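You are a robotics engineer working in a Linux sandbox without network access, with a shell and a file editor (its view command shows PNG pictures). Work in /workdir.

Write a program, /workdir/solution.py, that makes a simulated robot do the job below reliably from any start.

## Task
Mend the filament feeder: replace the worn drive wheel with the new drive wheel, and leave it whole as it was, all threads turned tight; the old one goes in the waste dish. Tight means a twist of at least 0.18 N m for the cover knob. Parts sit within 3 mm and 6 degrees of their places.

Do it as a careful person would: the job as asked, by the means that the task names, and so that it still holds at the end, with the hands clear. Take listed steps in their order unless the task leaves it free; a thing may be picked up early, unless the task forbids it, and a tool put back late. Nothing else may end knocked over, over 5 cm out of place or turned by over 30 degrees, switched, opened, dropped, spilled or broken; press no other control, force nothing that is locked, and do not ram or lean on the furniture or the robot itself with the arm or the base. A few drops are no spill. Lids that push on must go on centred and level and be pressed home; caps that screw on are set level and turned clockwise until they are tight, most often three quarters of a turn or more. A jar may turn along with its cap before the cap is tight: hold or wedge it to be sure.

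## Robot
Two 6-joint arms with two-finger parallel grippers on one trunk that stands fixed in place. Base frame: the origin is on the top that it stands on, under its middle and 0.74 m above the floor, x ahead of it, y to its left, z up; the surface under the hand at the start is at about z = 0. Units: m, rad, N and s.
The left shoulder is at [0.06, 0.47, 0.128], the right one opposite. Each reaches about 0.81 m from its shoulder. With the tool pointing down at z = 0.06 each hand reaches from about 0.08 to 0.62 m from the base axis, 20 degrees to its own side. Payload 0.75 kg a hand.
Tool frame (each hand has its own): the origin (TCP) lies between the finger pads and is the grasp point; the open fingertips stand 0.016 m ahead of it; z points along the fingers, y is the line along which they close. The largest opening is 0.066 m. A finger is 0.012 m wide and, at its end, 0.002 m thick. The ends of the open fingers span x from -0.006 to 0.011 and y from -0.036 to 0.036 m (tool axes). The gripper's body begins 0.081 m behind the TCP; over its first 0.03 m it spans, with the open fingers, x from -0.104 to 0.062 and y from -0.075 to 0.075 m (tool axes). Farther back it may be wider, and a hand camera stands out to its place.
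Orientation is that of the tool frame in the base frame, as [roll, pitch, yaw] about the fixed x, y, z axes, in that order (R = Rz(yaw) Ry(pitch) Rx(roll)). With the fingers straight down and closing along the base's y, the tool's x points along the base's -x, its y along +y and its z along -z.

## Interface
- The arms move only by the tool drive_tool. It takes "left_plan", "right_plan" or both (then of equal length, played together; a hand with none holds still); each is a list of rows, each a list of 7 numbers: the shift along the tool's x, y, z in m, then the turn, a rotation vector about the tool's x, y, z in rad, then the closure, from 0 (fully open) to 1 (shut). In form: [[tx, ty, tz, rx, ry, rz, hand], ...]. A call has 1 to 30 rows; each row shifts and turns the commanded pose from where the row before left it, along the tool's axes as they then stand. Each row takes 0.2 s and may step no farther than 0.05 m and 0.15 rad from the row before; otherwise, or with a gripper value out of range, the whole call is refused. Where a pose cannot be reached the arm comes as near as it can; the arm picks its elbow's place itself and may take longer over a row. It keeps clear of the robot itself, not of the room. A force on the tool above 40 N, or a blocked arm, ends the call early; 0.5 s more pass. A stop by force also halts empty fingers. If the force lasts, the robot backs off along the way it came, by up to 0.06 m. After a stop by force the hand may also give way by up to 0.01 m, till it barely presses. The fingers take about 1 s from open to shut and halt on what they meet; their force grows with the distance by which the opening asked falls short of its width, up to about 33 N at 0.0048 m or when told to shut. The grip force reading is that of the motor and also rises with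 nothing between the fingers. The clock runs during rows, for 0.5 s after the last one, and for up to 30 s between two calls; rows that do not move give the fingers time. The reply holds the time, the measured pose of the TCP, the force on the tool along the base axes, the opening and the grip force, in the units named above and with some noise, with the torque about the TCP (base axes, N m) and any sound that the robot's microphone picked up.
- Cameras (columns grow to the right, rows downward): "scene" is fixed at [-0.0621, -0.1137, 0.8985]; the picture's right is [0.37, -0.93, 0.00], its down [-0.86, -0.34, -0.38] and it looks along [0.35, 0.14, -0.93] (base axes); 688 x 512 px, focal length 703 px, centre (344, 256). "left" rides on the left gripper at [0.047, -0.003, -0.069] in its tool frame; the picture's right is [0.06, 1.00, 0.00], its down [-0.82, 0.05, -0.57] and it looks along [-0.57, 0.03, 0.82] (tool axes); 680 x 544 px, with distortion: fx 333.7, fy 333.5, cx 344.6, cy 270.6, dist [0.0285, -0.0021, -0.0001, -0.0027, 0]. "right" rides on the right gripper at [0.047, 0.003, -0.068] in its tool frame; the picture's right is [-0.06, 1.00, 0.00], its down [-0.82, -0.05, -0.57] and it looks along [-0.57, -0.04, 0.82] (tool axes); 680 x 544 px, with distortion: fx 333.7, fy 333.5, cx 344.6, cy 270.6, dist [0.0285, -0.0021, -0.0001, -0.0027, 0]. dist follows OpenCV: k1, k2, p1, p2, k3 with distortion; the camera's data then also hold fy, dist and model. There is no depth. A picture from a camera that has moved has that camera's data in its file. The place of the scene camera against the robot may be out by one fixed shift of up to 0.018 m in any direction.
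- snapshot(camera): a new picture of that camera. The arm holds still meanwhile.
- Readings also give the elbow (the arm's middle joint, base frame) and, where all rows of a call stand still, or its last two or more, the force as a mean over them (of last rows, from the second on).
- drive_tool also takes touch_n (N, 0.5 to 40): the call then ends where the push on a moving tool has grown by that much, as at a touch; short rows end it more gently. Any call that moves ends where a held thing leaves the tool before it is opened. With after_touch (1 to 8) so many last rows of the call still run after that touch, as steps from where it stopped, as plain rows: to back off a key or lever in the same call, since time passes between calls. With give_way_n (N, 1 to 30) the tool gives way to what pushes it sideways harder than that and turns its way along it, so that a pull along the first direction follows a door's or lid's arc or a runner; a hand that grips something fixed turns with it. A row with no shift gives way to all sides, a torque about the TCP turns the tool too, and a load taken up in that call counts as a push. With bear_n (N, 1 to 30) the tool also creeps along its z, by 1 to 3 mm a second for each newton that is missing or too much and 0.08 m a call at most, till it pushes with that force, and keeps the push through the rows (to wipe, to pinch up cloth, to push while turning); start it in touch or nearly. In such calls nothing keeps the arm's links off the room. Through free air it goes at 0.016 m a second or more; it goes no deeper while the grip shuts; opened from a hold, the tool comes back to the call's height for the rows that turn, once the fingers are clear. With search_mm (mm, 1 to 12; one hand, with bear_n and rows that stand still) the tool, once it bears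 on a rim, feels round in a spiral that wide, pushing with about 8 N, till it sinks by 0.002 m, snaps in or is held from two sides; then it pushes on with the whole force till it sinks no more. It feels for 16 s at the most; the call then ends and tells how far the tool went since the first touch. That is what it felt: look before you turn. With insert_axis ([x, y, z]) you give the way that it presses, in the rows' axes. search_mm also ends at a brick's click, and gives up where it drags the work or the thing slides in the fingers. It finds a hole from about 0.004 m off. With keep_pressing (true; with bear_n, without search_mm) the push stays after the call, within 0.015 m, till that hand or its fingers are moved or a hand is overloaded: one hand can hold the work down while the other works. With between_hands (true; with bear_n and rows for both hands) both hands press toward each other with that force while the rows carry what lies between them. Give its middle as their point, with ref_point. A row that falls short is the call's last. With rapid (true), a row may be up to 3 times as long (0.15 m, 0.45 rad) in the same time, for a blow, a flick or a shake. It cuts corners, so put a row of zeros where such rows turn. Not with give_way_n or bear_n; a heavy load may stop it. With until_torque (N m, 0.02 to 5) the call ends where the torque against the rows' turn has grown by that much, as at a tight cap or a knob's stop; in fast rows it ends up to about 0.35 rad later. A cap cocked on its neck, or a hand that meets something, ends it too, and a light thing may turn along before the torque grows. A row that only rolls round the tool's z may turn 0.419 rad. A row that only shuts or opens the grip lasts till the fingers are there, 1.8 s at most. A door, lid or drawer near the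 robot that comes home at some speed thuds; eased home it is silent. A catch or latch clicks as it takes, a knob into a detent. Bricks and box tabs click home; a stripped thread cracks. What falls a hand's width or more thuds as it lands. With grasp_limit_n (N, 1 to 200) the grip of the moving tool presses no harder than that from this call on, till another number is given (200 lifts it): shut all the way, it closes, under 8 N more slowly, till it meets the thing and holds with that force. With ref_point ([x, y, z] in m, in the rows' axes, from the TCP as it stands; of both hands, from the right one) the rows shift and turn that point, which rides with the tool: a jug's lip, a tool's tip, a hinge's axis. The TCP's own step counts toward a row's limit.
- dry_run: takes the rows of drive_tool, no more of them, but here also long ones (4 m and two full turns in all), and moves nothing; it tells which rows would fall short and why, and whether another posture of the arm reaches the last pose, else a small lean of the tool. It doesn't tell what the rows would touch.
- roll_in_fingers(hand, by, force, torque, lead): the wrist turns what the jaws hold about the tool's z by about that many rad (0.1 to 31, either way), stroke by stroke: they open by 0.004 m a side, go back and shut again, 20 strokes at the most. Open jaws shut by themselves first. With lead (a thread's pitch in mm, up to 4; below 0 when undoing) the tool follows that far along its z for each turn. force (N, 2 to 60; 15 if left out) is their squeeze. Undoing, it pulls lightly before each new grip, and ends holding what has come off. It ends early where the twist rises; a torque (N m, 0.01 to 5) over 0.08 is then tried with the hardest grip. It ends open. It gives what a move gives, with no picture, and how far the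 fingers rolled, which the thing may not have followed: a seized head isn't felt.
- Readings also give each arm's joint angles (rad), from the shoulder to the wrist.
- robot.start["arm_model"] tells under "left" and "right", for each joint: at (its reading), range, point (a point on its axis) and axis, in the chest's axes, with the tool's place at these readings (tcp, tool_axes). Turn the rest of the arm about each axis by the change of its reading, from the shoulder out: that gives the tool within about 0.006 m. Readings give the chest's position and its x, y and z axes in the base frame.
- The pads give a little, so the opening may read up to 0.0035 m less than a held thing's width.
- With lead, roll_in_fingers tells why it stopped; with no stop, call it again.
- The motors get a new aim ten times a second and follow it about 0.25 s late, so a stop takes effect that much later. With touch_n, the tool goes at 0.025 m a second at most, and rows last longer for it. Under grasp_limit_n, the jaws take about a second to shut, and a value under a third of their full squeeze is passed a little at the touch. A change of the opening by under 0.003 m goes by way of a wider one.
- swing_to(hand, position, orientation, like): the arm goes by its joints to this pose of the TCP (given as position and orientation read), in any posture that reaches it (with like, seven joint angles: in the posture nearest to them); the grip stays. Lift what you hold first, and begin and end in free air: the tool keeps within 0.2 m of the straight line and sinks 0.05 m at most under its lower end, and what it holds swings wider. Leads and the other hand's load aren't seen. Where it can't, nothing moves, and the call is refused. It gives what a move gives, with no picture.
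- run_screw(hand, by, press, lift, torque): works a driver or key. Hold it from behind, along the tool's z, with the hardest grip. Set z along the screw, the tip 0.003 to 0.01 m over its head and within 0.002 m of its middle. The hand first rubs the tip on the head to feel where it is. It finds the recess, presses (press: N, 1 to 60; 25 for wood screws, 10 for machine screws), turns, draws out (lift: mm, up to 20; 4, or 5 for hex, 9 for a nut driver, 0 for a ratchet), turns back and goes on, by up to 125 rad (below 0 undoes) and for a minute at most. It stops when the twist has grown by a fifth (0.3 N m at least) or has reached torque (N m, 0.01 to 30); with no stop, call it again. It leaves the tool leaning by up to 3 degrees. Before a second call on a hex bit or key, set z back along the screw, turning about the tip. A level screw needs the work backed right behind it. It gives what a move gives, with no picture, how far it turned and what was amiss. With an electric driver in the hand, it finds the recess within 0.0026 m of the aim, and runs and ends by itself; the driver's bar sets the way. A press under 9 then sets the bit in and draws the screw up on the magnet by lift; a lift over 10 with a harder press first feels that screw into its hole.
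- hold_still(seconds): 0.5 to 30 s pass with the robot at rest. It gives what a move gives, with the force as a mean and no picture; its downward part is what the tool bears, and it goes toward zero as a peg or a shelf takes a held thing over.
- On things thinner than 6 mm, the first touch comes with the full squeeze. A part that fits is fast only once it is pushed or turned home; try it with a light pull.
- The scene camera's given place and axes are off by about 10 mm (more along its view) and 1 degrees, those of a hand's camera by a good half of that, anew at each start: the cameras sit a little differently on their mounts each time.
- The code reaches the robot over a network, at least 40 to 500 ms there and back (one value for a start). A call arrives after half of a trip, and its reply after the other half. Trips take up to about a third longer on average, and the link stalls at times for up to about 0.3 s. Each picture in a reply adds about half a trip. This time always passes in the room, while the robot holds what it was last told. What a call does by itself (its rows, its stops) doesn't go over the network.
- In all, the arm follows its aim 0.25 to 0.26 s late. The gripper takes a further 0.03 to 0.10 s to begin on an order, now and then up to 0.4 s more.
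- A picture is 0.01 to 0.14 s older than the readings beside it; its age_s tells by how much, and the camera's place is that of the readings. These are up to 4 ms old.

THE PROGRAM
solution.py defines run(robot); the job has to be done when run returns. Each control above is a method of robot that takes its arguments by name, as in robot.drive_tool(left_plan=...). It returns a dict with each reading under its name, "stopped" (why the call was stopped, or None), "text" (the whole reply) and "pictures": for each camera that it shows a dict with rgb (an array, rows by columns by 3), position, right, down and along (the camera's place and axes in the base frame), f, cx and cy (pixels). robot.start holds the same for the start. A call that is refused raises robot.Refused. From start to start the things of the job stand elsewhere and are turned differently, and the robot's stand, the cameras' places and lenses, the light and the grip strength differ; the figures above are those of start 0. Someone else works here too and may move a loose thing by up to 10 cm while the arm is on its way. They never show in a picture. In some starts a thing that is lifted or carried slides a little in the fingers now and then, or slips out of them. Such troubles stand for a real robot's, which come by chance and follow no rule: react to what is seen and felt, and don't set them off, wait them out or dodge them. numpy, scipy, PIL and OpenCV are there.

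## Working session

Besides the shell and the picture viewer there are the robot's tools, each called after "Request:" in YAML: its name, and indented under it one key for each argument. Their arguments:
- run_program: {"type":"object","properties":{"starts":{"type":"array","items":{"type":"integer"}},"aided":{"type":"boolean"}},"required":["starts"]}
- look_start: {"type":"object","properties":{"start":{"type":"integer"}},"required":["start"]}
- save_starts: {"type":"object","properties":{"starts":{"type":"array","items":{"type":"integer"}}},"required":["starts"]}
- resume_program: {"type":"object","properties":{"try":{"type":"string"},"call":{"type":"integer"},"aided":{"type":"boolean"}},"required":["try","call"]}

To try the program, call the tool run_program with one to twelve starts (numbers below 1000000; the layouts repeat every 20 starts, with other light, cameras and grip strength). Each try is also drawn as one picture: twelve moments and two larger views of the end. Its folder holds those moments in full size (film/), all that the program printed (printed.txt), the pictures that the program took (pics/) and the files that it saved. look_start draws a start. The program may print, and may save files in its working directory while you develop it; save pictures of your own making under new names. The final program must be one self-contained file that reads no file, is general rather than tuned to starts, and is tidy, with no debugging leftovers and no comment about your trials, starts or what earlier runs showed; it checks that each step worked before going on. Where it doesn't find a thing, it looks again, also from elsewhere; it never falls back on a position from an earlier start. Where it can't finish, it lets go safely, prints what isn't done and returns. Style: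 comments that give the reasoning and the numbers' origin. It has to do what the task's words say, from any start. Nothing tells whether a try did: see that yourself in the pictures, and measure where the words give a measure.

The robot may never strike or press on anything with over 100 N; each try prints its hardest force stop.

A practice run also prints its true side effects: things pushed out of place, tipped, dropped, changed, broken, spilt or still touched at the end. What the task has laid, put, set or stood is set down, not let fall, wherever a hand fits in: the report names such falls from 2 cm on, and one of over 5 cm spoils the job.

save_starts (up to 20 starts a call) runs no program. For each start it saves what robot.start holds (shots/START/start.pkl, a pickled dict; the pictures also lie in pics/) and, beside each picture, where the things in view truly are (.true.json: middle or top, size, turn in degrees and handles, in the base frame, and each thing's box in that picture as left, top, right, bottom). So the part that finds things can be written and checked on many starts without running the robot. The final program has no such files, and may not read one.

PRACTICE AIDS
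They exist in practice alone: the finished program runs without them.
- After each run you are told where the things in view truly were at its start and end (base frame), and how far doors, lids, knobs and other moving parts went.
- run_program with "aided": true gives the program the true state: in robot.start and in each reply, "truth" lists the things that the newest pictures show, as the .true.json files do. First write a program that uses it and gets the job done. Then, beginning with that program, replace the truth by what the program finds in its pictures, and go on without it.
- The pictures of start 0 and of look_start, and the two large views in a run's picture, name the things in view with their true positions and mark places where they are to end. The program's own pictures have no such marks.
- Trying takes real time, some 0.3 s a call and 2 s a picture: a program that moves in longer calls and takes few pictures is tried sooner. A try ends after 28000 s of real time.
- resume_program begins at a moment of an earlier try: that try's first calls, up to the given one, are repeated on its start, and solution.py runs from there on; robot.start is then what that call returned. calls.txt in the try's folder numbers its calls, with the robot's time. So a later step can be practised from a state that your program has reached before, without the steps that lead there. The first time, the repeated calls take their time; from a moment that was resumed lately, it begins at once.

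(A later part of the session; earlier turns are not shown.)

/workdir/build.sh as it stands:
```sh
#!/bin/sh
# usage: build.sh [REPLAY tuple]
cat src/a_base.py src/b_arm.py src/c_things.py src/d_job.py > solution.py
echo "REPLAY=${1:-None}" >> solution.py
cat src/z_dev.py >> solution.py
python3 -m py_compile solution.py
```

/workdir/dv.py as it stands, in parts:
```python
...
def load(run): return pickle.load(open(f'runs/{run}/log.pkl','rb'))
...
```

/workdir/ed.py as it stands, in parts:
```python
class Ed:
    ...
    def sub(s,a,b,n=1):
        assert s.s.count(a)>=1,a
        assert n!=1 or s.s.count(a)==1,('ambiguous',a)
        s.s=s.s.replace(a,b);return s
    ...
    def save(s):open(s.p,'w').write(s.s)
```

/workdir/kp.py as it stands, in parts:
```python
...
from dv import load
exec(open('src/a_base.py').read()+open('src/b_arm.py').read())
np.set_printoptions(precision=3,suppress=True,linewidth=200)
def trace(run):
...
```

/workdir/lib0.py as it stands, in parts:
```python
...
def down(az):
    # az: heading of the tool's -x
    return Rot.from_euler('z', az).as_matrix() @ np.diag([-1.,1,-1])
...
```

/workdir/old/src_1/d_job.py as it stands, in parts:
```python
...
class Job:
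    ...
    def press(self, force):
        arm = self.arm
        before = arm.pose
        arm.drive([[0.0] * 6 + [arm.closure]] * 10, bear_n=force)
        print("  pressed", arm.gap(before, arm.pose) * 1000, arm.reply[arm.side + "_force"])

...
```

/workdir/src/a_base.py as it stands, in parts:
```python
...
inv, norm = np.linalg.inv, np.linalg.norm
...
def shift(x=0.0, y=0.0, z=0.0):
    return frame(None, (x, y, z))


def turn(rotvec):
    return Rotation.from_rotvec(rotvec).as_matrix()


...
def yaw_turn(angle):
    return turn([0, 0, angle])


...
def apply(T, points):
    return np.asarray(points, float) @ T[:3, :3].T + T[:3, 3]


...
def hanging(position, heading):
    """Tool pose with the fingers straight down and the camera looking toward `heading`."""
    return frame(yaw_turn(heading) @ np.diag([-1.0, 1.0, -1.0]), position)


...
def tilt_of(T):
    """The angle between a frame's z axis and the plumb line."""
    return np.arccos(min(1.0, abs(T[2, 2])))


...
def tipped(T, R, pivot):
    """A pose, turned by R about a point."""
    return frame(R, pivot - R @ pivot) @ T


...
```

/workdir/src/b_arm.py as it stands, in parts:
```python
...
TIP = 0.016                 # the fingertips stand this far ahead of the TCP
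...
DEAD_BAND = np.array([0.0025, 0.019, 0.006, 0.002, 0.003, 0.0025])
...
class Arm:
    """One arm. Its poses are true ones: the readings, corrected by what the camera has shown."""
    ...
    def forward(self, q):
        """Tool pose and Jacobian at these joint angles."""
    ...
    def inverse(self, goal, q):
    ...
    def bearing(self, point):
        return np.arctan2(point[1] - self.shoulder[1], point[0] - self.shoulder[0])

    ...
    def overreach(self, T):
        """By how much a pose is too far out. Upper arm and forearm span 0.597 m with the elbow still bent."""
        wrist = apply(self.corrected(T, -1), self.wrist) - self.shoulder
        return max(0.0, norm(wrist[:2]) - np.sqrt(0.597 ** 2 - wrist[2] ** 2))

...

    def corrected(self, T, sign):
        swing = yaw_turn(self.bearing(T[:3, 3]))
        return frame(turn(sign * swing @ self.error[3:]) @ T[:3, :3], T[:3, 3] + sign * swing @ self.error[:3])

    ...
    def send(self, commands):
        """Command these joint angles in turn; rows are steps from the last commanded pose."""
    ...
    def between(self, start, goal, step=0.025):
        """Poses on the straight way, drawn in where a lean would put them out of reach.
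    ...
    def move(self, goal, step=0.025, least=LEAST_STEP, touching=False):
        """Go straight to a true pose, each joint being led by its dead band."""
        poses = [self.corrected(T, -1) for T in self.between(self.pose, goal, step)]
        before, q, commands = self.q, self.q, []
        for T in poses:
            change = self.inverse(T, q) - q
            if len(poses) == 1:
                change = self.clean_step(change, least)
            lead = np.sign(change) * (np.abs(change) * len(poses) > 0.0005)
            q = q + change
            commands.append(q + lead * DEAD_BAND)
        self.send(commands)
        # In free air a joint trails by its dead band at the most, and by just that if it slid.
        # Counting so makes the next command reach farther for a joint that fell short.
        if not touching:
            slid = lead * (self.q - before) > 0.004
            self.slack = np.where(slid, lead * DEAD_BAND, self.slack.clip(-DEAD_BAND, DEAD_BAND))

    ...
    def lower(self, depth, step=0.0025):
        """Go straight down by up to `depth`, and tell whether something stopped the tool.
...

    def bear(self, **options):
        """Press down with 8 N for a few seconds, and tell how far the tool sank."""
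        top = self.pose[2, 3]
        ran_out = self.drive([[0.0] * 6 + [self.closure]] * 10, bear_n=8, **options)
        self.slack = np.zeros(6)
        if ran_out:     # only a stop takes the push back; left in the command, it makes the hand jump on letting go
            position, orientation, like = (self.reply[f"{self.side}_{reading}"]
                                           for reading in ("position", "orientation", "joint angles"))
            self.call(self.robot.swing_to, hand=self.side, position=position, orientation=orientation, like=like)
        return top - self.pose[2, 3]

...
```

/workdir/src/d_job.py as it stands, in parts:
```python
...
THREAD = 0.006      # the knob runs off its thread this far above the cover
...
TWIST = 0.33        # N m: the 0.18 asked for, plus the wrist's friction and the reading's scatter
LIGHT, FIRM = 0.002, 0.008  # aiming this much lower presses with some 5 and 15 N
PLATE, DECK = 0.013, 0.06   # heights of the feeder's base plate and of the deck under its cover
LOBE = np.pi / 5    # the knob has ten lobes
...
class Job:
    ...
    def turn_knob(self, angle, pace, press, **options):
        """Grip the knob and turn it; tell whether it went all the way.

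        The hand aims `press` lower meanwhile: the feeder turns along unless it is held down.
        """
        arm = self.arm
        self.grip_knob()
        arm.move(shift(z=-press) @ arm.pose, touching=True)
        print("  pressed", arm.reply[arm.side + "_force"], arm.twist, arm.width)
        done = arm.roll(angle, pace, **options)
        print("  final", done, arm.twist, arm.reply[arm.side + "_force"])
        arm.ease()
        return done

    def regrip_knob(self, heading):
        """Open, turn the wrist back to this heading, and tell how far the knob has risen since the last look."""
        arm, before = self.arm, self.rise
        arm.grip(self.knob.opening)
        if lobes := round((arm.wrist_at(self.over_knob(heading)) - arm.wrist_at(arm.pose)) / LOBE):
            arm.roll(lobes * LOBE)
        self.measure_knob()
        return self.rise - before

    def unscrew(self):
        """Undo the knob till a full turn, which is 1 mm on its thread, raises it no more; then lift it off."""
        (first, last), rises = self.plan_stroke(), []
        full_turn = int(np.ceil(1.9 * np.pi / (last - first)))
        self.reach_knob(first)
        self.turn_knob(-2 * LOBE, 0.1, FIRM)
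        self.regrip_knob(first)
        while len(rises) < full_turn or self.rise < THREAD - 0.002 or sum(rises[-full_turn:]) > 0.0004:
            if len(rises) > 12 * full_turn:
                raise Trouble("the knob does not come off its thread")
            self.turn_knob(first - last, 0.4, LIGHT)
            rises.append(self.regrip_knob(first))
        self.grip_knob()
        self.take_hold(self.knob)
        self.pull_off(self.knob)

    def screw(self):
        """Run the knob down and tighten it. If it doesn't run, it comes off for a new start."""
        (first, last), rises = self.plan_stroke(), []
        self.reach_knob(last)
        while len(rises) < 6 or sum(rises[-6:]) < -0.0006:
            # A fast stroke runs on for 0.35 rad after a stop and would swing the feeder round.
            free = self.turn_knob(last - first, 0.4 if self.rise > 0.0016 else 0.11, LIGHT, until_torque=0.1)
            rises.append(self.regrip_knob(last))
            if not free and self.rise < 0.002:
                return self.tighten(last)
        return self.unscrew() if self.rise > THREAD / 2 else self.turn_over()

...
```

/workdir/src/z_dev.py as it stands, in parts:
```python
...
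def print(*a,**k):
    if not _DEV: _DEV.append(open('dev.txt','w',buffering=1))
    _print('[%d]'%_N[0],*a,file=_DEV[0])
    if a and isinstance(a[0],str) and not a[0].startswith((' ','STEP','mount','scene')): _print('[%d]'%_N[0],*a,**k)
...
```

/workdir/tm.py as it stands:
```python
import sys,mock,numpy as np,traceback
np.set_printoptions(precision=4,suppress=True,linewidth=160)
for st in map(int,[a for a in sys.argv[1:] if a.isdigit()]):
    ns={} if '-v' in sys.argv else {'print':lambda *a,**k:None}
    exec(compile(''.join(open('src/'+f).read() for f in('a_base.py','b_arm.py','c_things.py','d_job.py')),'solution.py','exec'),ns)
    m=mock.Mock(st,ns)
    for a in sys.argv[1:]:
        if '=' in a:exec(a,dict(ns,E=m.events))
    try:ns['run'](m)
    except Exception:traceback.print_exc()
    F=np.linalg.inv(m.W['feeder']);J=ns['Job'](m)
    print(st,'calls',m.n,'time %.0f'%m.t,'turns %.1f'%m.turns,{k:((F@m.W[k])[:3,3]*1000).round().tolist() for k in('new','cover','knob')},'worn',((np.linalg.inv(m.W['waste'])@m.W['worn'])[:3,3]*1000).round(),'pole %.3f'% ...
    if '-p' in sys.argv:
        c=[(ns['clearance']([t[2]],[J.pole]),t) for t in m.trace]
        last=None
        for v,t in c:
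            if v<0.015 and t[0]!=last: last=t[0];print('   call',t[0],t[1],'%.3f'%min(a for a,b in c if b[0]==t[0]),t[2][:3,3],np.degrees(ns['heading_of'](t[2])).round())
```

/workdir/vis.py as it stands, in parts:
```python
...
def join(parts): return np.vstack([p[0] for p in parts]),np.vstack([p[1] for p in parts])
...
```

```bash
cd /workdir; cat > kp2.py <<'E'
import sys,glob
sys.argv=sys.argv[:1]+sys.argv[1:]
from kp import *
import os
for r in sorted(sum((glob.glob('runs/'+a+'*') for a in sys.argv[1:]),[])):
    if not os.path.exists(r+'/log.pkl'): continue
    T=trace(r[5:]);rec={}
    for i,(n,s,rows,q,sl,tau,J,P,o) in enumerate(T):
        if abs(rows[:,:5]).sum()==0 and abs(rows[:,5].sum())>0 and rows[0,6]==1:
            kind='firm' if abs(rows[:,5].sum())<1.3 else 'un' if rows[0,5]<0 else 'scr'
            p=T[i-1]
            rec.setdefault(kind,[]).append([-J[2,1],p[4][1]*1000,p[4][2]*1000,p[8][s+'_force'][2],o[s+'_force'][2],(P[2,3]-p[7][2,3])*1000])
    print(r[5:],' || '.join(f"{k} n{len(v)} {np.mean(v,0).round(2)} sd j1 {np.std(v,0)[1]:.0f}" for k,v in sorted(rec.items())))
E
python3 kp2.py 045
```

```text
045_start602 firm n3 [ 0.46 26.15 13.02 17.53  4.47 -1.23] sd j1 6 || scr n13 [ 0.46 10.54 10.91  5.14  5.45 -0.65] sd j1 2 || un n13 [ 0.46 13.78  4.56  4.68  5.65  0.25] sd j1 3
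045_start604 firm n3 [ 0.47 29.84 11.65 19.87  6.43 -0.37] sd j1 2 || scr n13 [ 0.47 21.34 -9.41  5.2   2.84 -0.43] sd j1 2 || un n13 [ 0.47 18.81 -2.6   9.18  6.65  0.32] sd j1 0
045_start619 firm n3 [ 0.56  4.   13.65 13.1  -3.43 -0.03] sd j1 8 || scr n12 [ 0.56 -4.56  7.84  6.03  2.62 -0.5 ] sd j1 6 || un n14 [  0.56 -18.11  21.97   3.71   0.96   0.51] sd j1 5
045_start623 firm n3 [ 0.49 27.2  11.05 17.43  4.53 -1.03] sd j1 1 || scr n13 [ 0.49  9.41 -0.25  6.85  3.41 -0.75] sd j1 1 || un n14 [ 0.49 10.73  2.33  2.48  7.23  0.19] sd j1 1
045_start625 firm n3 [ 0.46 27.48 10.13 18.    8.57 -0.67] sd j1 7 || scr n15 [ 0.46 17.6  -0.05  5.11  6.53 -0.36] sd j1 1 || un n14 [ 0.46 15.2  -1.07  6.24  4.61  0.36] sd j1 2
045_start628 firm n3 [ 0.47 26.01 12.78 19.07  7.17 -0.77] sd j1 3 || scr n21 [ 0.46 12.25 -0.6   6.96  3.84 -0.43] sd j1 2 || un n22 [ 0.49 11.08  3.89  7.4   5.2   0.2 ] sd j1 1
045_start629 firm n3 [ 0.5  22.45 12.93 17.2   3.8  -0.73] sd j1 6 || scr n13 [ 0.5  10.88 -3.11  3.7   3.95 -0.55] sd j1 3 || un n13 [0.5  7.41 8.37 6.05 5.55 0.38] sd j1 5
045_start631 firm n3 [ 0.52 24.82  9.17 16.43  7.37 -0.13] sd j1 8 || scr n13 [ 0.52  0.69 12.1   4.98  3.   -0.48] sd j1 10 || un n13 [ 0.52 -5.19  6.79  3.76  5.43  0.32] sd j1 10
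045_start633 firm n3 [ 0.49 22.91 15.31 18.07  6.6  -0.87] sd j1 6 || scr n13 [ 0.49  7.37 -0.25  3.43  3.1  -0.49] sd j1 3 || un n14 [0.49 7.08 4.22 3.31 4.44 0.19] sd j1 1
045_start637 firm n3 [ 0.4  28.36 10.36 23.37  3.87 -1.07] sd j1 8 || scr n13 [  0.4  -18.08  12.78   7.72   2.98  -0.58] sd j1 2 || un n14 [  0.4  -14.09   4.66   7.1    4.86   0.23] sd j1 2
045_start639 firm n3 [ 0.56 10.3   7.3  11.67  5.83  0.03] sd j1 7 || scr n13 [  0.56 -27.71  -0.89   4.95   2.68  -0.29] sd j1 3 || un n13 [ 0.56 -8.37  9.28  5.29  0.49  0.59] sd j1 4
045_start659 firm n2 [  0.56 -14.53   3.57   7.45   0.55   3.25] sd j1 10 || un n14 [  0.56 -10.43  12.76   7.12   1.74   0.51] sd j1 5
```

```bash
cd /workdir; cat > kp3.py <<'E'
from kp import *
L=load('045_start659')
class R: start=dict(L[0][1],pictures={k:dict(p,rgb=cv2.imdecode(p['rgb'],1)) for k,p in L[0][1]['pictures'].items()})
a=Arm(R,'right');print(a.shoulder,a.wrist,norm(a.pivots[2]-a.pivots[1]),norm(a.pivots[4]-a.pivots[2]))
for r in('045_start659','045_start619','045_start639','044_start619','044_start639','044_start519'):
    T=trace(r);ov=np.array([[t[0],(norm(apply(t[7],a.wrist)-a.shoulder)),t[3][2],t[7][2,3]] for t in T if t[1]=='right'])
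    k=np.argsort(-ov[:,1])[:4];print(r,ov[k].round(3).tolist())
for sp in(.4,.47,.52,.54,.55,.56,.565):
    p=a.shoulder*[1,1,0]+yaw_turn(.9)@[sp,0,0]+[0,0,.11];q=a.inverse(hanging(p,.9),a.home);print(sp,a.overreach(hanging(p,.9)),q,(a.inverse(hanging(p-[0,0,.002],.9),q)-q)*1000)
E
python3 kp3.py
```

```text
[ 0.06  -0.47   0.128] [-0.   0.  -0.2] 0.3058651663723739 0.2999997833332551
045_start659 [[14.0, 0.601, 0.446, 0.152], [15.0, 0.601, 0.447, 0.151], [206.0, 0.599, 0.493, 0.16], [150.0, 0.599, 0.501, 0.135]]
045_start619 [[449.0, 0.6, 0.478, 0.145], [450.0, 0.599, 0.498, 0.145], [15.0, 0.599, 0.502, 0.147], [607.0, 0.598, 0.512, 0.148]]
045_start639 [[359.0, 0.6, 0.485, 0.147], [358.0, 0.599, 0.499, 0.142], [384.0, 0.598, 0.51, 0.152], [142.0, 0.597, 0.535, 0.149]]
044_start619 [[351.0, 0.602, 0.441, 0.152], [350.0, 0.601, 0.461, 0.146], [15.0, 0.599, 0.508, 0.148], [377.0, 0.599, 0.51, 0.142]]
044_start639 [[340.0, 0.601, 0.441, 0.152], [342.0, 0.599, 0.486, 0.134], [339.0, 0.598, 0.518, 0.144], [394.0, 0.598, 0.522, 0.152]]
044_start519 [[373.0, 0.599, 0.501, 0.146], [374.0, 0.599, 0.501, 0.145], [354.0, 0.597, 0.537, 0.144], [355.0, 0.597, 0.538, 0.143]]
0.4 0.0 [ 0.9    0.198  1.715 -0.     1.23  -0.001] [-0.     2.212  3.948  0.    -6.161 -0.001]
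0.47 0.0 [ 0.9    0.424  1.372 -0.     1.346 -0.001] [-0.     1.602  4.268  0.    -5.869 -0.   ]
0.52 0.0 [ 0.9    0.614  1.054 -0.     1.475 -0.001] [-0.     0.86   5.201  0.    -6.062 -0.   ]
0.54 0.0 [ 0.9    0.707  0.889 -0.     1.547 -0.001] [-0.     0.287  6.153  0.    -6.44  -0.   ]
0.55 0.0 [ 0.9    0.762  0.79  -0.     1.591 -0.001] [-0.    -0.189  7.014 -0.    -6.825 -0.   ]
0.56 0.0 [ 0.9    0.826  0.671 -0.     1.646 -0.001] [-0.    -1.003  8.56  -0.    -7.557 -0.001]
0.565 0.0 [ 0.9    0.864  0.598 -0.     1.68  -0.001] [-0.    -1.718  9.957 -0.    -8.239 -0.001]
```

```bash
cd /workdir; cp -r src old/src_10; cat ed.py; python3 - <<'E'
from ed import Ed
Ed('b_arm.py').sub('''    def corrected(self, T, sign):''','''    def leant_out(self, T):
        """The fingertips get up to 3 cm farther out if the hand leans."""
        angle = min(0.15, self.overreach(T) / (norm(self.wrist) + TIP))
        return tipped(T, turn(yaw_turn(self.bearing(T[:3, 3])) @ [0, -angle, 0]), apply(T, (0, 0, TIP)))

    def corrected(self, T, sign):''').sub('''self.between(self.pose, goal, step)]
        before''','''self.between(self.pose, self.leant_out(goal), step)]
        before''').sub('''    def bear(self, **options):''','''    def press(self, share):
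        """Push down with this share of some 15 N, for which the aim lies 8 mm and the dead bands lower.

        Far out the shoulder rises on the way down, so the joints are led by their levers, not by their steps.
        """
        step = self.inverse(shift(z=-0.008) @ self.reading, self.q) - self.q
        levers = self.forward(self.q)[1][2]
        self.send([self.q + share * (step - DEAD_BAND * np.sign(levers) * (np.abs(levers) > 0.1))])

    def bear(self, **options):''').save()
d=Ed('d_job.py')
d.sub('''LIGHT, FIRM = 0.002, 0.008  # aiming this much lower presses with some 5 and 15 N
''','''LIGHT, FIRM = 0.45, 1.0     # how hard the hand presses on the knob while it turns it
''')
d.sub('''        The hand aims `press` lower meanwhile: the feeder turns along unless it is held down.''','''        The hand presses meanwhile: the feeder turns along unless it is held down.''')
d.sub('''        arm.move(shift(z=-press) @ arm.pose, touching=True)
''','''        arm.press(press)
''')
d.sub('''    def regrip_knob(self, heading):''','''    def spin_knob(self, angle):
        """Turn the knob unless it binds, as it may at either end of its thread; tell whether it ran freely.

        Near those ends the stroke is slow: a fast one runs on for 0.35 rad after a stop, feeder and all.
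        """
        pace = 0.4 if 0.0016 < self.rise < THREAD - 0.001 else 0.11
        return self.turn_knob(angle, pace, LIGHT, until_torque=0.1)

    def regrip_knob(self, heading):''')
d.sub('''        self.turn_knob(-2 * LOBE, 0.1, FIRM)
        self.regrip_knob(first)
        while''','''        free = False
        while''')
d.sub('''            self.turn_knob(first - last, 0.4, LIGHT)
''','''            tight = not free and self.rise < 0.002
            free = self.turn_knob(-2 * LOBE, 0.1, FIRM) if tight else self.spin_knob(first - last)
''')
d.sub('''            # A fast stroke runs on for 0.35 rad after a stop and would swing the feeder round.
            free = self.turn_knob(last - first, 0.4 if self.rise > 0.0016 else 0.11, LIGHT, until_torque=0.1)
''','''            free = self.spin_knob(last - first)
''')
d.save()
E
cat > t10.py <<'E'
from kp import *
L=load('045_start659')
class R: start=dict(L[0][1],pictures={k:dict(p,rgb=cv2.imdecode(p['rgb'],1)) for k,p in L[0][1]['pictures'].items()})
for side in('right','left'):
  a=Arm(R,side);s=1 if side=='right' else -1
  for sp in(.55,.57,.58,.6,.62):
    p=a.shoulder*[1,1,0]+yaw_turn(.9*s)@[sp,0,0]+[0,0,.14];T=hanging(p,.3);U=a.leant_out(T);print(sp,round(a.overreach(T),4),round(a.overreach(U),4),np.degrees(tilt_of(U)).round(1),apply(U,(0,0,TIP))-apply(T,(0,0,TIP)))
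E
python3 t10.py; ./build.sh; python3 tm.py 3 19 2>&1 | tail -5
```

```text
class Ed:
    def __init__(s,p):s.p='/workdir/src/'+p;s.s=open(s.p).read()
    def sub(s,a,b,n=1):
        assert s.s.count(a)>=1,a
        assert n!=1 or s.s.count(a)==1,('ambiguous',a)
        s.s=s.s.replace(a,b);return s
    def cut(s,a,b,new):
        i=s.s.index(a);j=s.s.index(b,i) if b else len(s.s);s.s=s.s[:i]+new+s.s[j:];return s
    def save(s):open(s.p,'w').write(s.s)
0.55 0.0 0.0 0.0 [0. 0. 0.]
0.57 0.012 0.0 3.2 [0. 0. 0.]
0.58 0.022 0.0 5.8 [0. 0. 0.]
0.6 0.042 0.0088 8.6 [0. 0. 0.]
0.62 0.062 0.0288 8.6 [-0. -0. -0.]
0.55 0.0 0.0 0.0 [0. 0. 0.]
0.57 0.0119 0.0 3.2 [0. 0. 0.]
0.58 0.0219 0.0 5.8 [ 0. -0. -0.]
0.6 0.0419 0.0088 8.6 [ 0. -0. -0.]
0.62 0.0619 0.0288 8.6 [-0.  0. -0.]
3 calls 454 time 654 turns 6.0 {'new': [-1.0, 0.0, 60.0], 'cover': [-1.0, 0.0, 78.0], 'knob': [0.0, -20.0, 86.0]} worn [0. 2. 4.] pole 0.019 []
19 calls 501 time 706 turns 6.0 {'new': [0.0, -2.0, 60.0], 'cover': [0.0, -0.0, 78.0], 'knob': [-0.0, -20.0, 86.0]} worn [-1.  0.  4.] pole 0.077 []
```

Request:
run_program:
  starts: [659,679,699,619,639,651,658,657,648,644,653,640]
  aided: true

```text
start 659: the program ran to its end; ended at 906 s after 598 calls; force stops 0; side effects: none; picture: runs/046_start659/film.png
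truly, at the start (base frame, m): filament feeder middle [0.367, -0.028, 0.05], turned 122.0 degrees; new drive wheel middle [0.289, 0.228, 0.014], turned -78.0 degrees; feeder cover middle [0.368, -0.028, 0.082], turned 122.0 degrees; cover knob middle [0.385, -0.017, 0.092], turned 122.0 degrees; worn drive wheel middle [0.367, -0.028, 0.068], turned 122.0 degrees; waste top [0.3, -0.206, 0.004], turned 82.0 degrees; spares dish middle [0.3, 0.188, 0.007], turned 64.0 degrees; waste dish middle [0.3, -0.206, 0.011], turned 82.0 degrees
truly, at the end (base frame, m): filament feeder middle [0.37, -0.03, 0.05], turned 124.0 degrees; new drive wheel middle [0.371, -0.03, 0.068], turned 172.0 degrees; feeder cover middle [0.371, -0.029, 0.082], turned 124.0 degrees; cover knob middle [0.387, -0.019, 0.092], turned -124.0 degrees; worn drive wheel middle [0.303, -0.203, 0.012], turned 90.0 degrees; waste top [0.301, -0.204, 0.004], turned 82.0 degrees; waste dish middle [0.301, -0.204, 0.011], turned 82.0 degrees; green wiping cloth middle [0.394, -0.732, 0.023], its own corners [[0.433, -0.837, 0.002], [0.429, -0.749, 0.001], [0.329, -0.653, 0.001], [0.422, -0.778, 0.024]], 18% lying open; spares dish middle [0.3, 0.188, 0.007], turned 64.0 degrees; cloth tray middle [0.112, -0.725, 0.013], turned 90.0 degrees
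[152] Trouble: the knob does not come off.
[598] Done.

start 679: the program ran to its end; ended at 714 s after 510 calls; force stops 0; side effects: none; picture: runs/046_start679/film.png
truly, at the start (base frame, m): filament feeder middle [0.367, -0.028, 0.05], turned 122.0 degrees; new drive wheel middle [0.289, 0.228, 0.014], turned -78.0 degrees; feeder cover middle [0.368, -0.028, 0.082], turned 122.0 degrees; cover knob middle [0.385, -0.017, 0.092], turned 122.0 degrees; worn drive wheel middle [0.367, -0.028, 0.068], turned 122.0 degrees; waste top [0.3, -0.206, 0.004], turned 82.0 degrees; waste dish middle [0.3, -0.206, 0.011], turned 82.0 degrees; spares dish middle [0.3, 0.188, 0.007], turned 64.0 degrees
truly, at the end (base frame, m): filament feeder middle [0.368, -0.028, 0.05], turned 123.0 degrees; new drive wheel middle [0.368, -0.028, 0.068], turned 168.0 degrees; feeder cover middle [0.369, -0.027, 0.082], turned 123.0 degrees; cover knob middle [0.385, -0.017, 0.092], turned 48.0 degrees; worn drive wheel middle [0.301, -0.2, 0.012], turned 87.0 degrees; waste top [0.302, -0.204, 0.004], turned 82.0 degrees; waste dish middle [0.302, -0.204, 0.011], turned 82.0 degrees; green wiping cloth middle [0.394, -0.732, 0.023], its own corners [[0.433, -0.837, 0.002], [0.429, -0.749, 0.001], [0.329, -0.653, 0.001], [0.422, -0.778, 0.024]], 18% lying open; spares dish middle [0.3, 0.188, 0.007], turned 64.0 degrees
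[510] Done.

start 699: the program ran to its end; ended at 975 s after 558 calls; force stops 0; side effects: none; picture: runs/046_start699/film.png
truly, at the start (base frame, m): filament feeder middle [0.367, -0.028, 0.05], turned 122.0 degrees; new drive wheel middle [0.289, 0.228, 0.014], turned -78.0 degrees; feeder cover middle [0.368, -0.028, 0.082], turned 122.0 degrees; cover knob middle [0.385, -0.017, 0.092], turned 122.0 degrees; worn drive wheel middle [0.367, -0.028, 0.068], turned 122.0 degrees; waste top [0.3, -0.206, 0.004], turned 82.0 degrees; spares dish middle [0.3, 0.188, 0.007], turned 64.0 degrees; waste dish middle [0.3, -0.206, 0.011], turned 82.0 degrees
truly, at the end (base frame, m): filament feeder middle [0.37, -0.028, 0.05], turned 124.0 degrees; new drive wheel middle [0.37, -0.028, 0.068], turned 172.0 degrees; feeder cover middle [0.371, -0.027, 0.082], turned 124.0 degrees; cover knob middle [0.387, -0.016, 0.092], turned 37.0 degrees; worn drive wheel middle [0.303, -0.201, 0.012], turned 87.0 degrees; waste top [0.302, -0.204, 0.004], turned 82.0 degrees; waste dish middle [0.302, -0.204, 0.011], turned 82.0 degrees; green wiping cloth middle [0.394, -0.732, 0.023], its own corners [[0.433, -0.837, 0.002], [0.429, -0.749, 0.001], [0.329, -0.653, 0.001], [0.422, -0.778, 0.024]], 18% lying open; spares dish middle [0.3, 0.188, 0.007], turned 64.0 degrees
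[242] Trouble: the new wheel is not where it was.
[558] Done.

start 619: the program ran to its end; ended at 822 s after 577 calls; force stops 0; side effects: none; picture: runs/046_start619/film.png
truly, at the start (base frame, m): filament feeder middle [0.367, -0.028, 0.05], turned 122.0 degrees; new drive wheel middle [0.289, 0.228, 0.014], turned -78.0 degrees; feeder cover middle [0.368, -0.028, 0.082], turned 122.0 degrees; cover knob middle [0.385, -0.017, 0.092], turned 122.0 degrees; worn drive wheel middle [0.367, -0.028, 0.068], turned 122.0 degrees; waste top [0.3, -0.206, 0.004], turned 82.0 degrees; waste dish middle [0.3, -0.206, 0.011], turned 82.0 degrees; spares dish middle [0.3, 0.188, 0.007], turned 64.0 degrees
truly, at the end (base frame, m): filament feeder middle [0.371, -0.028, 0.05], turned 124.0 degrees; new drive wheel middle [0.371, -0.028, 0.068], turned 167.0 degrees; feeder cover middle [0.372, -0.028, 0.082], turned 124.0 degrees; cover knob middle [0.388, -0.016, 0.092], turned -105.0 degrees; worn drive wheel middle [0.304, -0.204, 0.012], turned 90.0 degrees; waste top [0.301, -0.204, 0.004], turned 82.0 degrees; waste dish middle [0.301, -0.204, 0.011], turned 82.0 degrees; spares dish middle [0.3, 0.188, 0.007], turned 64.0 degrees
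[61] Trouble: the right arm stopped: stopped in row 1 (right hand): the held thing left the tool; the commanded pose is now the measured one.
[577] Done.

start 639: the program ran to its end; ended at 792 s after 504 calls; force stops 0; side effects: none; picture: runs/046_start639/film.png
truly, at the start (base frame, m): filament feeder middle [0.367, -0.028, 0.05], turned 122.0 degrees; new drive wheel middle [0.289, 0.228, 0.014], turned -78.0 degrees; feeder cover middle [0.368, -0.028, 0.082], turned 122.0 degrees; cover knob middle [0.385, -0.017, 0.092], turned 122.0 degrees; worn drive wheel middle [0.367, -0.028, 0.068], turned 122.0 degrees; waste top [0.3, -0.206, 0.004], turned 82.0 degrees; waste dish middle [0.3, -0.206, 0.011], turned 82.0 degrees; spares dish middle [0.3, 0.188, 0.007], turned 64.0 degrees
truly, at the end (base frame, m): filament feeder middle [0.367, -0.03, 0.05], turned 121.0 degrees; new drive wheel middle [0.368, -0.029, 0.068], turned 141.0 degrees; feeder cover middle [0.368, -0.029, 0.082], turned 121.0 degrees; cover knob middle [0.385, -0.019, 0.092], turned -84.0 degrees; worn drive wheel middle [0.303, -0.197, 0.012], turned 87.0 degrees; waste top [0.303, -0.203, 0.004], turned 82.0 degrees; waste dish middle [0.303, -0.203, 0.011], turned 82.0 degrees; green wiping cloth middle [0.394, -0.732, 0.023], its own corners [[0.433, -0.837, 0.002], [0.429, -0.749, 0.001], [0.329, -0.653, 0.001], [0.422, -0.778, 0.024]], 18% lying open; spares dish middle [0.3, 0.188, 0.007], turned 64.0 degrees
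[504] Done.

start 651: the program ran to its end; ended at 821 s after 535 calls; force stops 0; side effects: none; picture: runs/046_start651/film.png
truly, at the start (base frame, m): filament feeder middle [0.326, 0.031, 0.05], turned -50.0 degrees; new drive wheel middle [0.29, -0.163, 0.008], turned 20.0 degrees; feeder cover middle [0.325, 0.03, 0.082], turned -50.0 degrees; cover knob middle [0.31, 0.018, 0.092], turned -50.0 degrees; worn drive wheel middle [0.326, 0.031, 0.068], turned -50.0 degrees; waste top [0.13, 0.172, 0.004], turned -78.0 degrees; waste dish middle [0.13, 0.172, 0.011], turned -78.0 degrees; spares dish middle [0.174, -0.294, 0.007], turned -112.0 degrees
truly, at the end (base frame, m): filament feeder middle [0.322, 0.029, 0.05], turned -52.0 degrees; feeder cover middle [0.322, 0.028, 0.082], turned -52.0 degrees; cover knob middle [0.306, 0.016, 0.092], turned -123.0 degrees; worn drive wheel middle [0.133, 0.169, 0.012], turned -65.0 degrees; waste top [0.13, 0.17, 0.004], turned -78.0 degrees; spares dish middle [0.174, -0.294, 0.007], turned -112.0 degrees; cloth tray middle [0.388, 0.675, 0.013], turned -90.0 degrees; green wiping cloth middle [0.106, 0.682, 0.023], its own corners [[0.066, 0.787, 0.002], [0.071, 0.699, 0.001], [0.17, 0.603, 0.001], [0.078, 0.728, 0.024]], 18% lying open; waste dish middle [0.13, 0.17, 0.011], turned -78.0 degrees
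[321] Trouble: the left arm stopped: stopped in row 7 (left hand): the held thing left the tool; the commanded pose is now the measured one.
[535] Done.

start 658: the program ran to its end; ended at 756 s after 489 calls; force stops 0; side effects: none; picture: runs/046_start658/film.png
truly, at the start (base frame, m): filament feeder middle [0.308, -0.013, 0.05], turned 108.0 degrees; new drive wheel middle [0.28, 0.18, 0.014], turned 58.0 degrees; feeder cover middle [0.309, -0.012, 0.082], turned 108.0 degrees; cover knob middle [0.328, -0.006, 0.092], turned 108.0 degrees; worn drive wheel middle [0.308, -0.013, 0.068], turned 108.0 degrees; waste top [0.261, -0.168, 0.004], turned 88.0 degrees; spares dish middle [0.298, 0.14, 0.007], turned 102.0 degrees; waste dish middle [0.261, -0.168, 0.011], turned 88.0 degrees
truly, at the end (base frame, m): filament feeder middle [0.312, -0.014, 0.05], turned 109.0 degrees; new drive wheel middle [0.312, -0.014, 0.068], turned -26.0 degrees; feeder cover middle [0.313, -0.013, 0.082], turned 109.0 degrees; cover knob middle [0.331, -0.007, 0.092], turned 3.0 degrees; worn drive wheel middle [0.264, -0.162, 0.012], turned 89.0 degrees; waste top [0.262, -0.166, 0.004], turned 88.0 degrees; waste dish middle [0.262, -0.166, 0.011], turned 88.0 degrees; spares dish middle [0.298, 0.14, 0.007], turned 102.0 degrees
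[489] Done.

start 657: the program ran to its end; ended at 884 s after 522 calls; force stops 0; side effects: none; picture: runs/046_start657/film.png
truly, at the start (base frame, m): filament feeder middle [0.136, -0.071, 0.05], turned 72.0 degrees; new drive wheel middle [0.137, 0.093, 0.008], turned 44.0 degrees; feeder cover middle [0.137, -0.072, 0.082], turned 72.0 degrees; cover knob middle [0.155, -0.078, 0.092], turned 72.0 degrees; worn drive wheel middle [0.136, -0.071, 0.068], turned 72.0 degrees; waste top [0.258, -0.227, 0.004], turned 103.0 degrees; spares dish middle [0.259, 0.185, 0.007], turned 118.0 degrees; waste dish middle [0.258, -0.227, 0.011], turned 103.0 degrees; green wiping cloth middle [0.294, -0.782, 0.023], its own corners [[0.333, -0.887, 0.002], [0.329, -0.799, 0.001], [0.229, -0.703, 0.001], [0.321, -0.828, 0.024]], 18% lying open
truly, at the end (base frame, m): filament feeder middle [0.146, -0.069, 0.05], turned 78.0 degrees; new drive wheel middle [0.146, -0.069, 0.068], turned -85.0 degrees; feeder cover middle [0.147, -0.069, 0.082], turned 79.0 degrees; cover knob middle [0.166, -0.073, 0.092], turned 68.0 degrees; worn drive wheel middle [0.257, -0.222, 0.012], turned 104.0 degrees; waste top [0.259, -0.226, 0.004], turned 103.0 degrees; waste dish middle [0.259, -0.226, 0.011], turned 103.0 degrees; spares dish middle [0.259, 0.185, 0.007], turned 118.0 degrees; green wiping cloth middle [0.294, -0.782, 0.023], its own corners [[0.333, -0.887, 0.002], [0.329, -0.799, 0.001], [0.229, -0.703, 0.001], [0.321, -0.828, 0.024]], 18% lying open; cloth tray middle [0.012, -0.775, 0.013], turned 90.0 degrees
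[522] Done.

start 648: the program ran to its end; ended at 1231 s after 650 calls; force stops 0; side effects: none; picture: runs/046_start648/film.png
truly, at the start (base frame, m): filament feeder middle [0.145, 0.0, 0.05], turned -55.0 degrees; new drive wheel middle [0.079, -0.213, 0.008], turned -143.0 degrees; feeder cover middle [0.144, 0.0, 0.082], turned -55.0 degrees; cover knob middle [0.128, -0.012, 0.092], turned -55.0 degrees; waste top [0.141, 0.213, 0.004], turned -89.0 degrees; waste dish middle [0.141, 0.213, 0.011], turned -89.0 degrees; spares dish middle [0.212, -0.3, 0.007], turned -83.0 degrees
truly, at the end (base frame, m): filament feeder middle [0.146, -0.001, 0.05], turned -51.0 degrees; new drive wheel middle [0.146, -0.001, 0.068], turned 170.0 degrees; feeder cover middle [0.146, -0.001, 0.082], turned -51.0 degrees; cover knob middle [0.13, -0.013, 0.092], turned -111.0 degrees; worn drive wheel middle [0.142, 0.205, 0.012], turned -87.0 degrees; waste top [0.141, 0.212, 0.004], turned -89.0 degrees; spares dish middle [0.212, -0.3, 0.007], turned -83.0 degrees; cloth tray middle [0.388, 0.675, 0.013], turned -90.0 degrees; waste dish middle [0.141, 0.212, 0.011], turned -89.0 degrees
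[600] Trouble: the feeder is not where it was.
[650] Done.

start 644: the program ran to its end; ended at 781 s after 467 calls; force stops 0; side effects: none; picture: runs/046_start644/film.png
truly, at the start (base frame, m): filament feeder middle [0.148, 0.016, 0.05], turned 72.0 degrees; new drive wheel middle [0.15, -0.103, 0.008], turned 180.0 degrees; feeder cover middle [0.149, 0.015, 0.082], turned 72.0 degrees; cover knob middle [0.167, 0.009, 0.092], turned 72.0 degrees; worn drive wheel middle [0.148, 0.016, 0.068], turned 72.0 degrees; waste top [0.199, -0.28, 0.004], turned 56.0 degrees; spares dish middle [0.144, 0.183, 0.007], turned 62.0 degrees; waste dish middle [0.199, -0.28, 0.011], turned 56.0 degrees
truly, at the end (base frame, m): filament feeder middle [0.151, 0.016, 0.05], turned 72.0 degrees; new drive wheel middle [0.151, 0.016, 0.068], turned 144.0 degrees; feeder cover middle [0.152, 0.016, 0.082], turned 73.0 degrees; cover knob middle [0.171, 0.01, 0.092], turned -49.0 degrees; worn drive wheel middle [0.202, -0.272, 0.012], turned 61.0 degrees; waste top [0.2, -0.278, 0.004], turned 56.0 degrees; waste dish middle [0.2, -0.278, 0.011], turned 56.0 degrees; spares dish middle [0.144, 0.183, 0.007], turned 62.0 degrees
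[467] Done.

start 653: the program ran to its end; ended at 886 s after 522 calls; force stops 0; side effects: none; picture: runs/046_start653/film.png
truly, at the start (base frame, m): filament feeder middle [0.36, -0.088, 0.05], turned 72.0 degrees; new drive wheel middle [0.128, 0.223, 0.008], turned 152.0 degrees; feeder cover middle [0.361, -0.088, 0.082], turned 72.0 degrees; cover knob middle [0.379, -0.094, 0.092], turned 72.0 degrees; worn drive wheel middle [0.36, -0.088, 0.068], turned 72.0 degrees; waste top [0.247, -0.253, 0.004], turned 68.0 degrees; waste dish middle [0.247, -0.253, 0.011], turned 68.0 degrees; spares dish middle [0.276, 0.187, 0.007], turned 73.0 degrees
truly, at the end (base frame, m): filament feeder middle [0.363, -0.092, 0.05], turned 68.0 degrees; new drive wheel middle [0.363, -0.092, 0.068], turned 26.0 degrees; feeder cover middle [0.364, -0.092, 0.082], turned 68.0 degrees; cover knob middle [0.382, -0.1, 0.092], turned 5.0 degrees; worn drive wheel middle [0.247, -0.249, 0.012], turned 64.0 degrees; waste top [0.248, -0.252, 0.004], turned 68.0 degrees; waste dish middle [0.248, -0.252, 0.011], turned 68.0 degrees; spares dish middle [0.276, 0.187, 0.007], turned 73.0 degrees
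[522] Done.

start 640: the program ran to its end; ended at 656 s after 475 calls; force stops 0; side effects: none; picture: runs/046_start640/film.png
truly, at the start (base frame, m): filament feeder middle [0.204, 0.061, 0.05], turned 53.0 degrees; new drive wheel middle [0.347, 0.132, 0.008], turned 132.0 degrees; feeder cover middle [0.205, 0.06, 0.082], turned 53.0 degrees; cover knob middle [0.22, 0.048, 0.092], turned 53.0 degrees; waste top [0.293, -0.105, 0.004], turned 18.0 degrees; waste dish middle [0.293, -0.105, 0.011], turned 18.0 degrees; spares dish middle [0.24, 0.253, 0.007], turned 99.0 degrees
truly, at the end (base frame, m): filament feeder middle [0.209, 0.06, 0.05], turned 47.0 degrees; new drive wheel middle [0.209, 0.06, 0.068], turned 146.0 degrees; feeder cover middle [0.21, 0.059, 0.082], turned 47.0 degrees; cover knob middle [0.224, 0.046, 0.092], turned -1.0 degrees; worn drive wheel middle [0.294, -0.101, 0.012], turned 22.0 degrees; waste top [0.294, -0.103, 0.004], turned 18.0 degrees; spares dish middle [0.24, 0.253, 0.007], turned 99.0 degrees; waste dish middle [0.294, -0.103, 0.011], turned 18.0 degrees
[475] Done.
```

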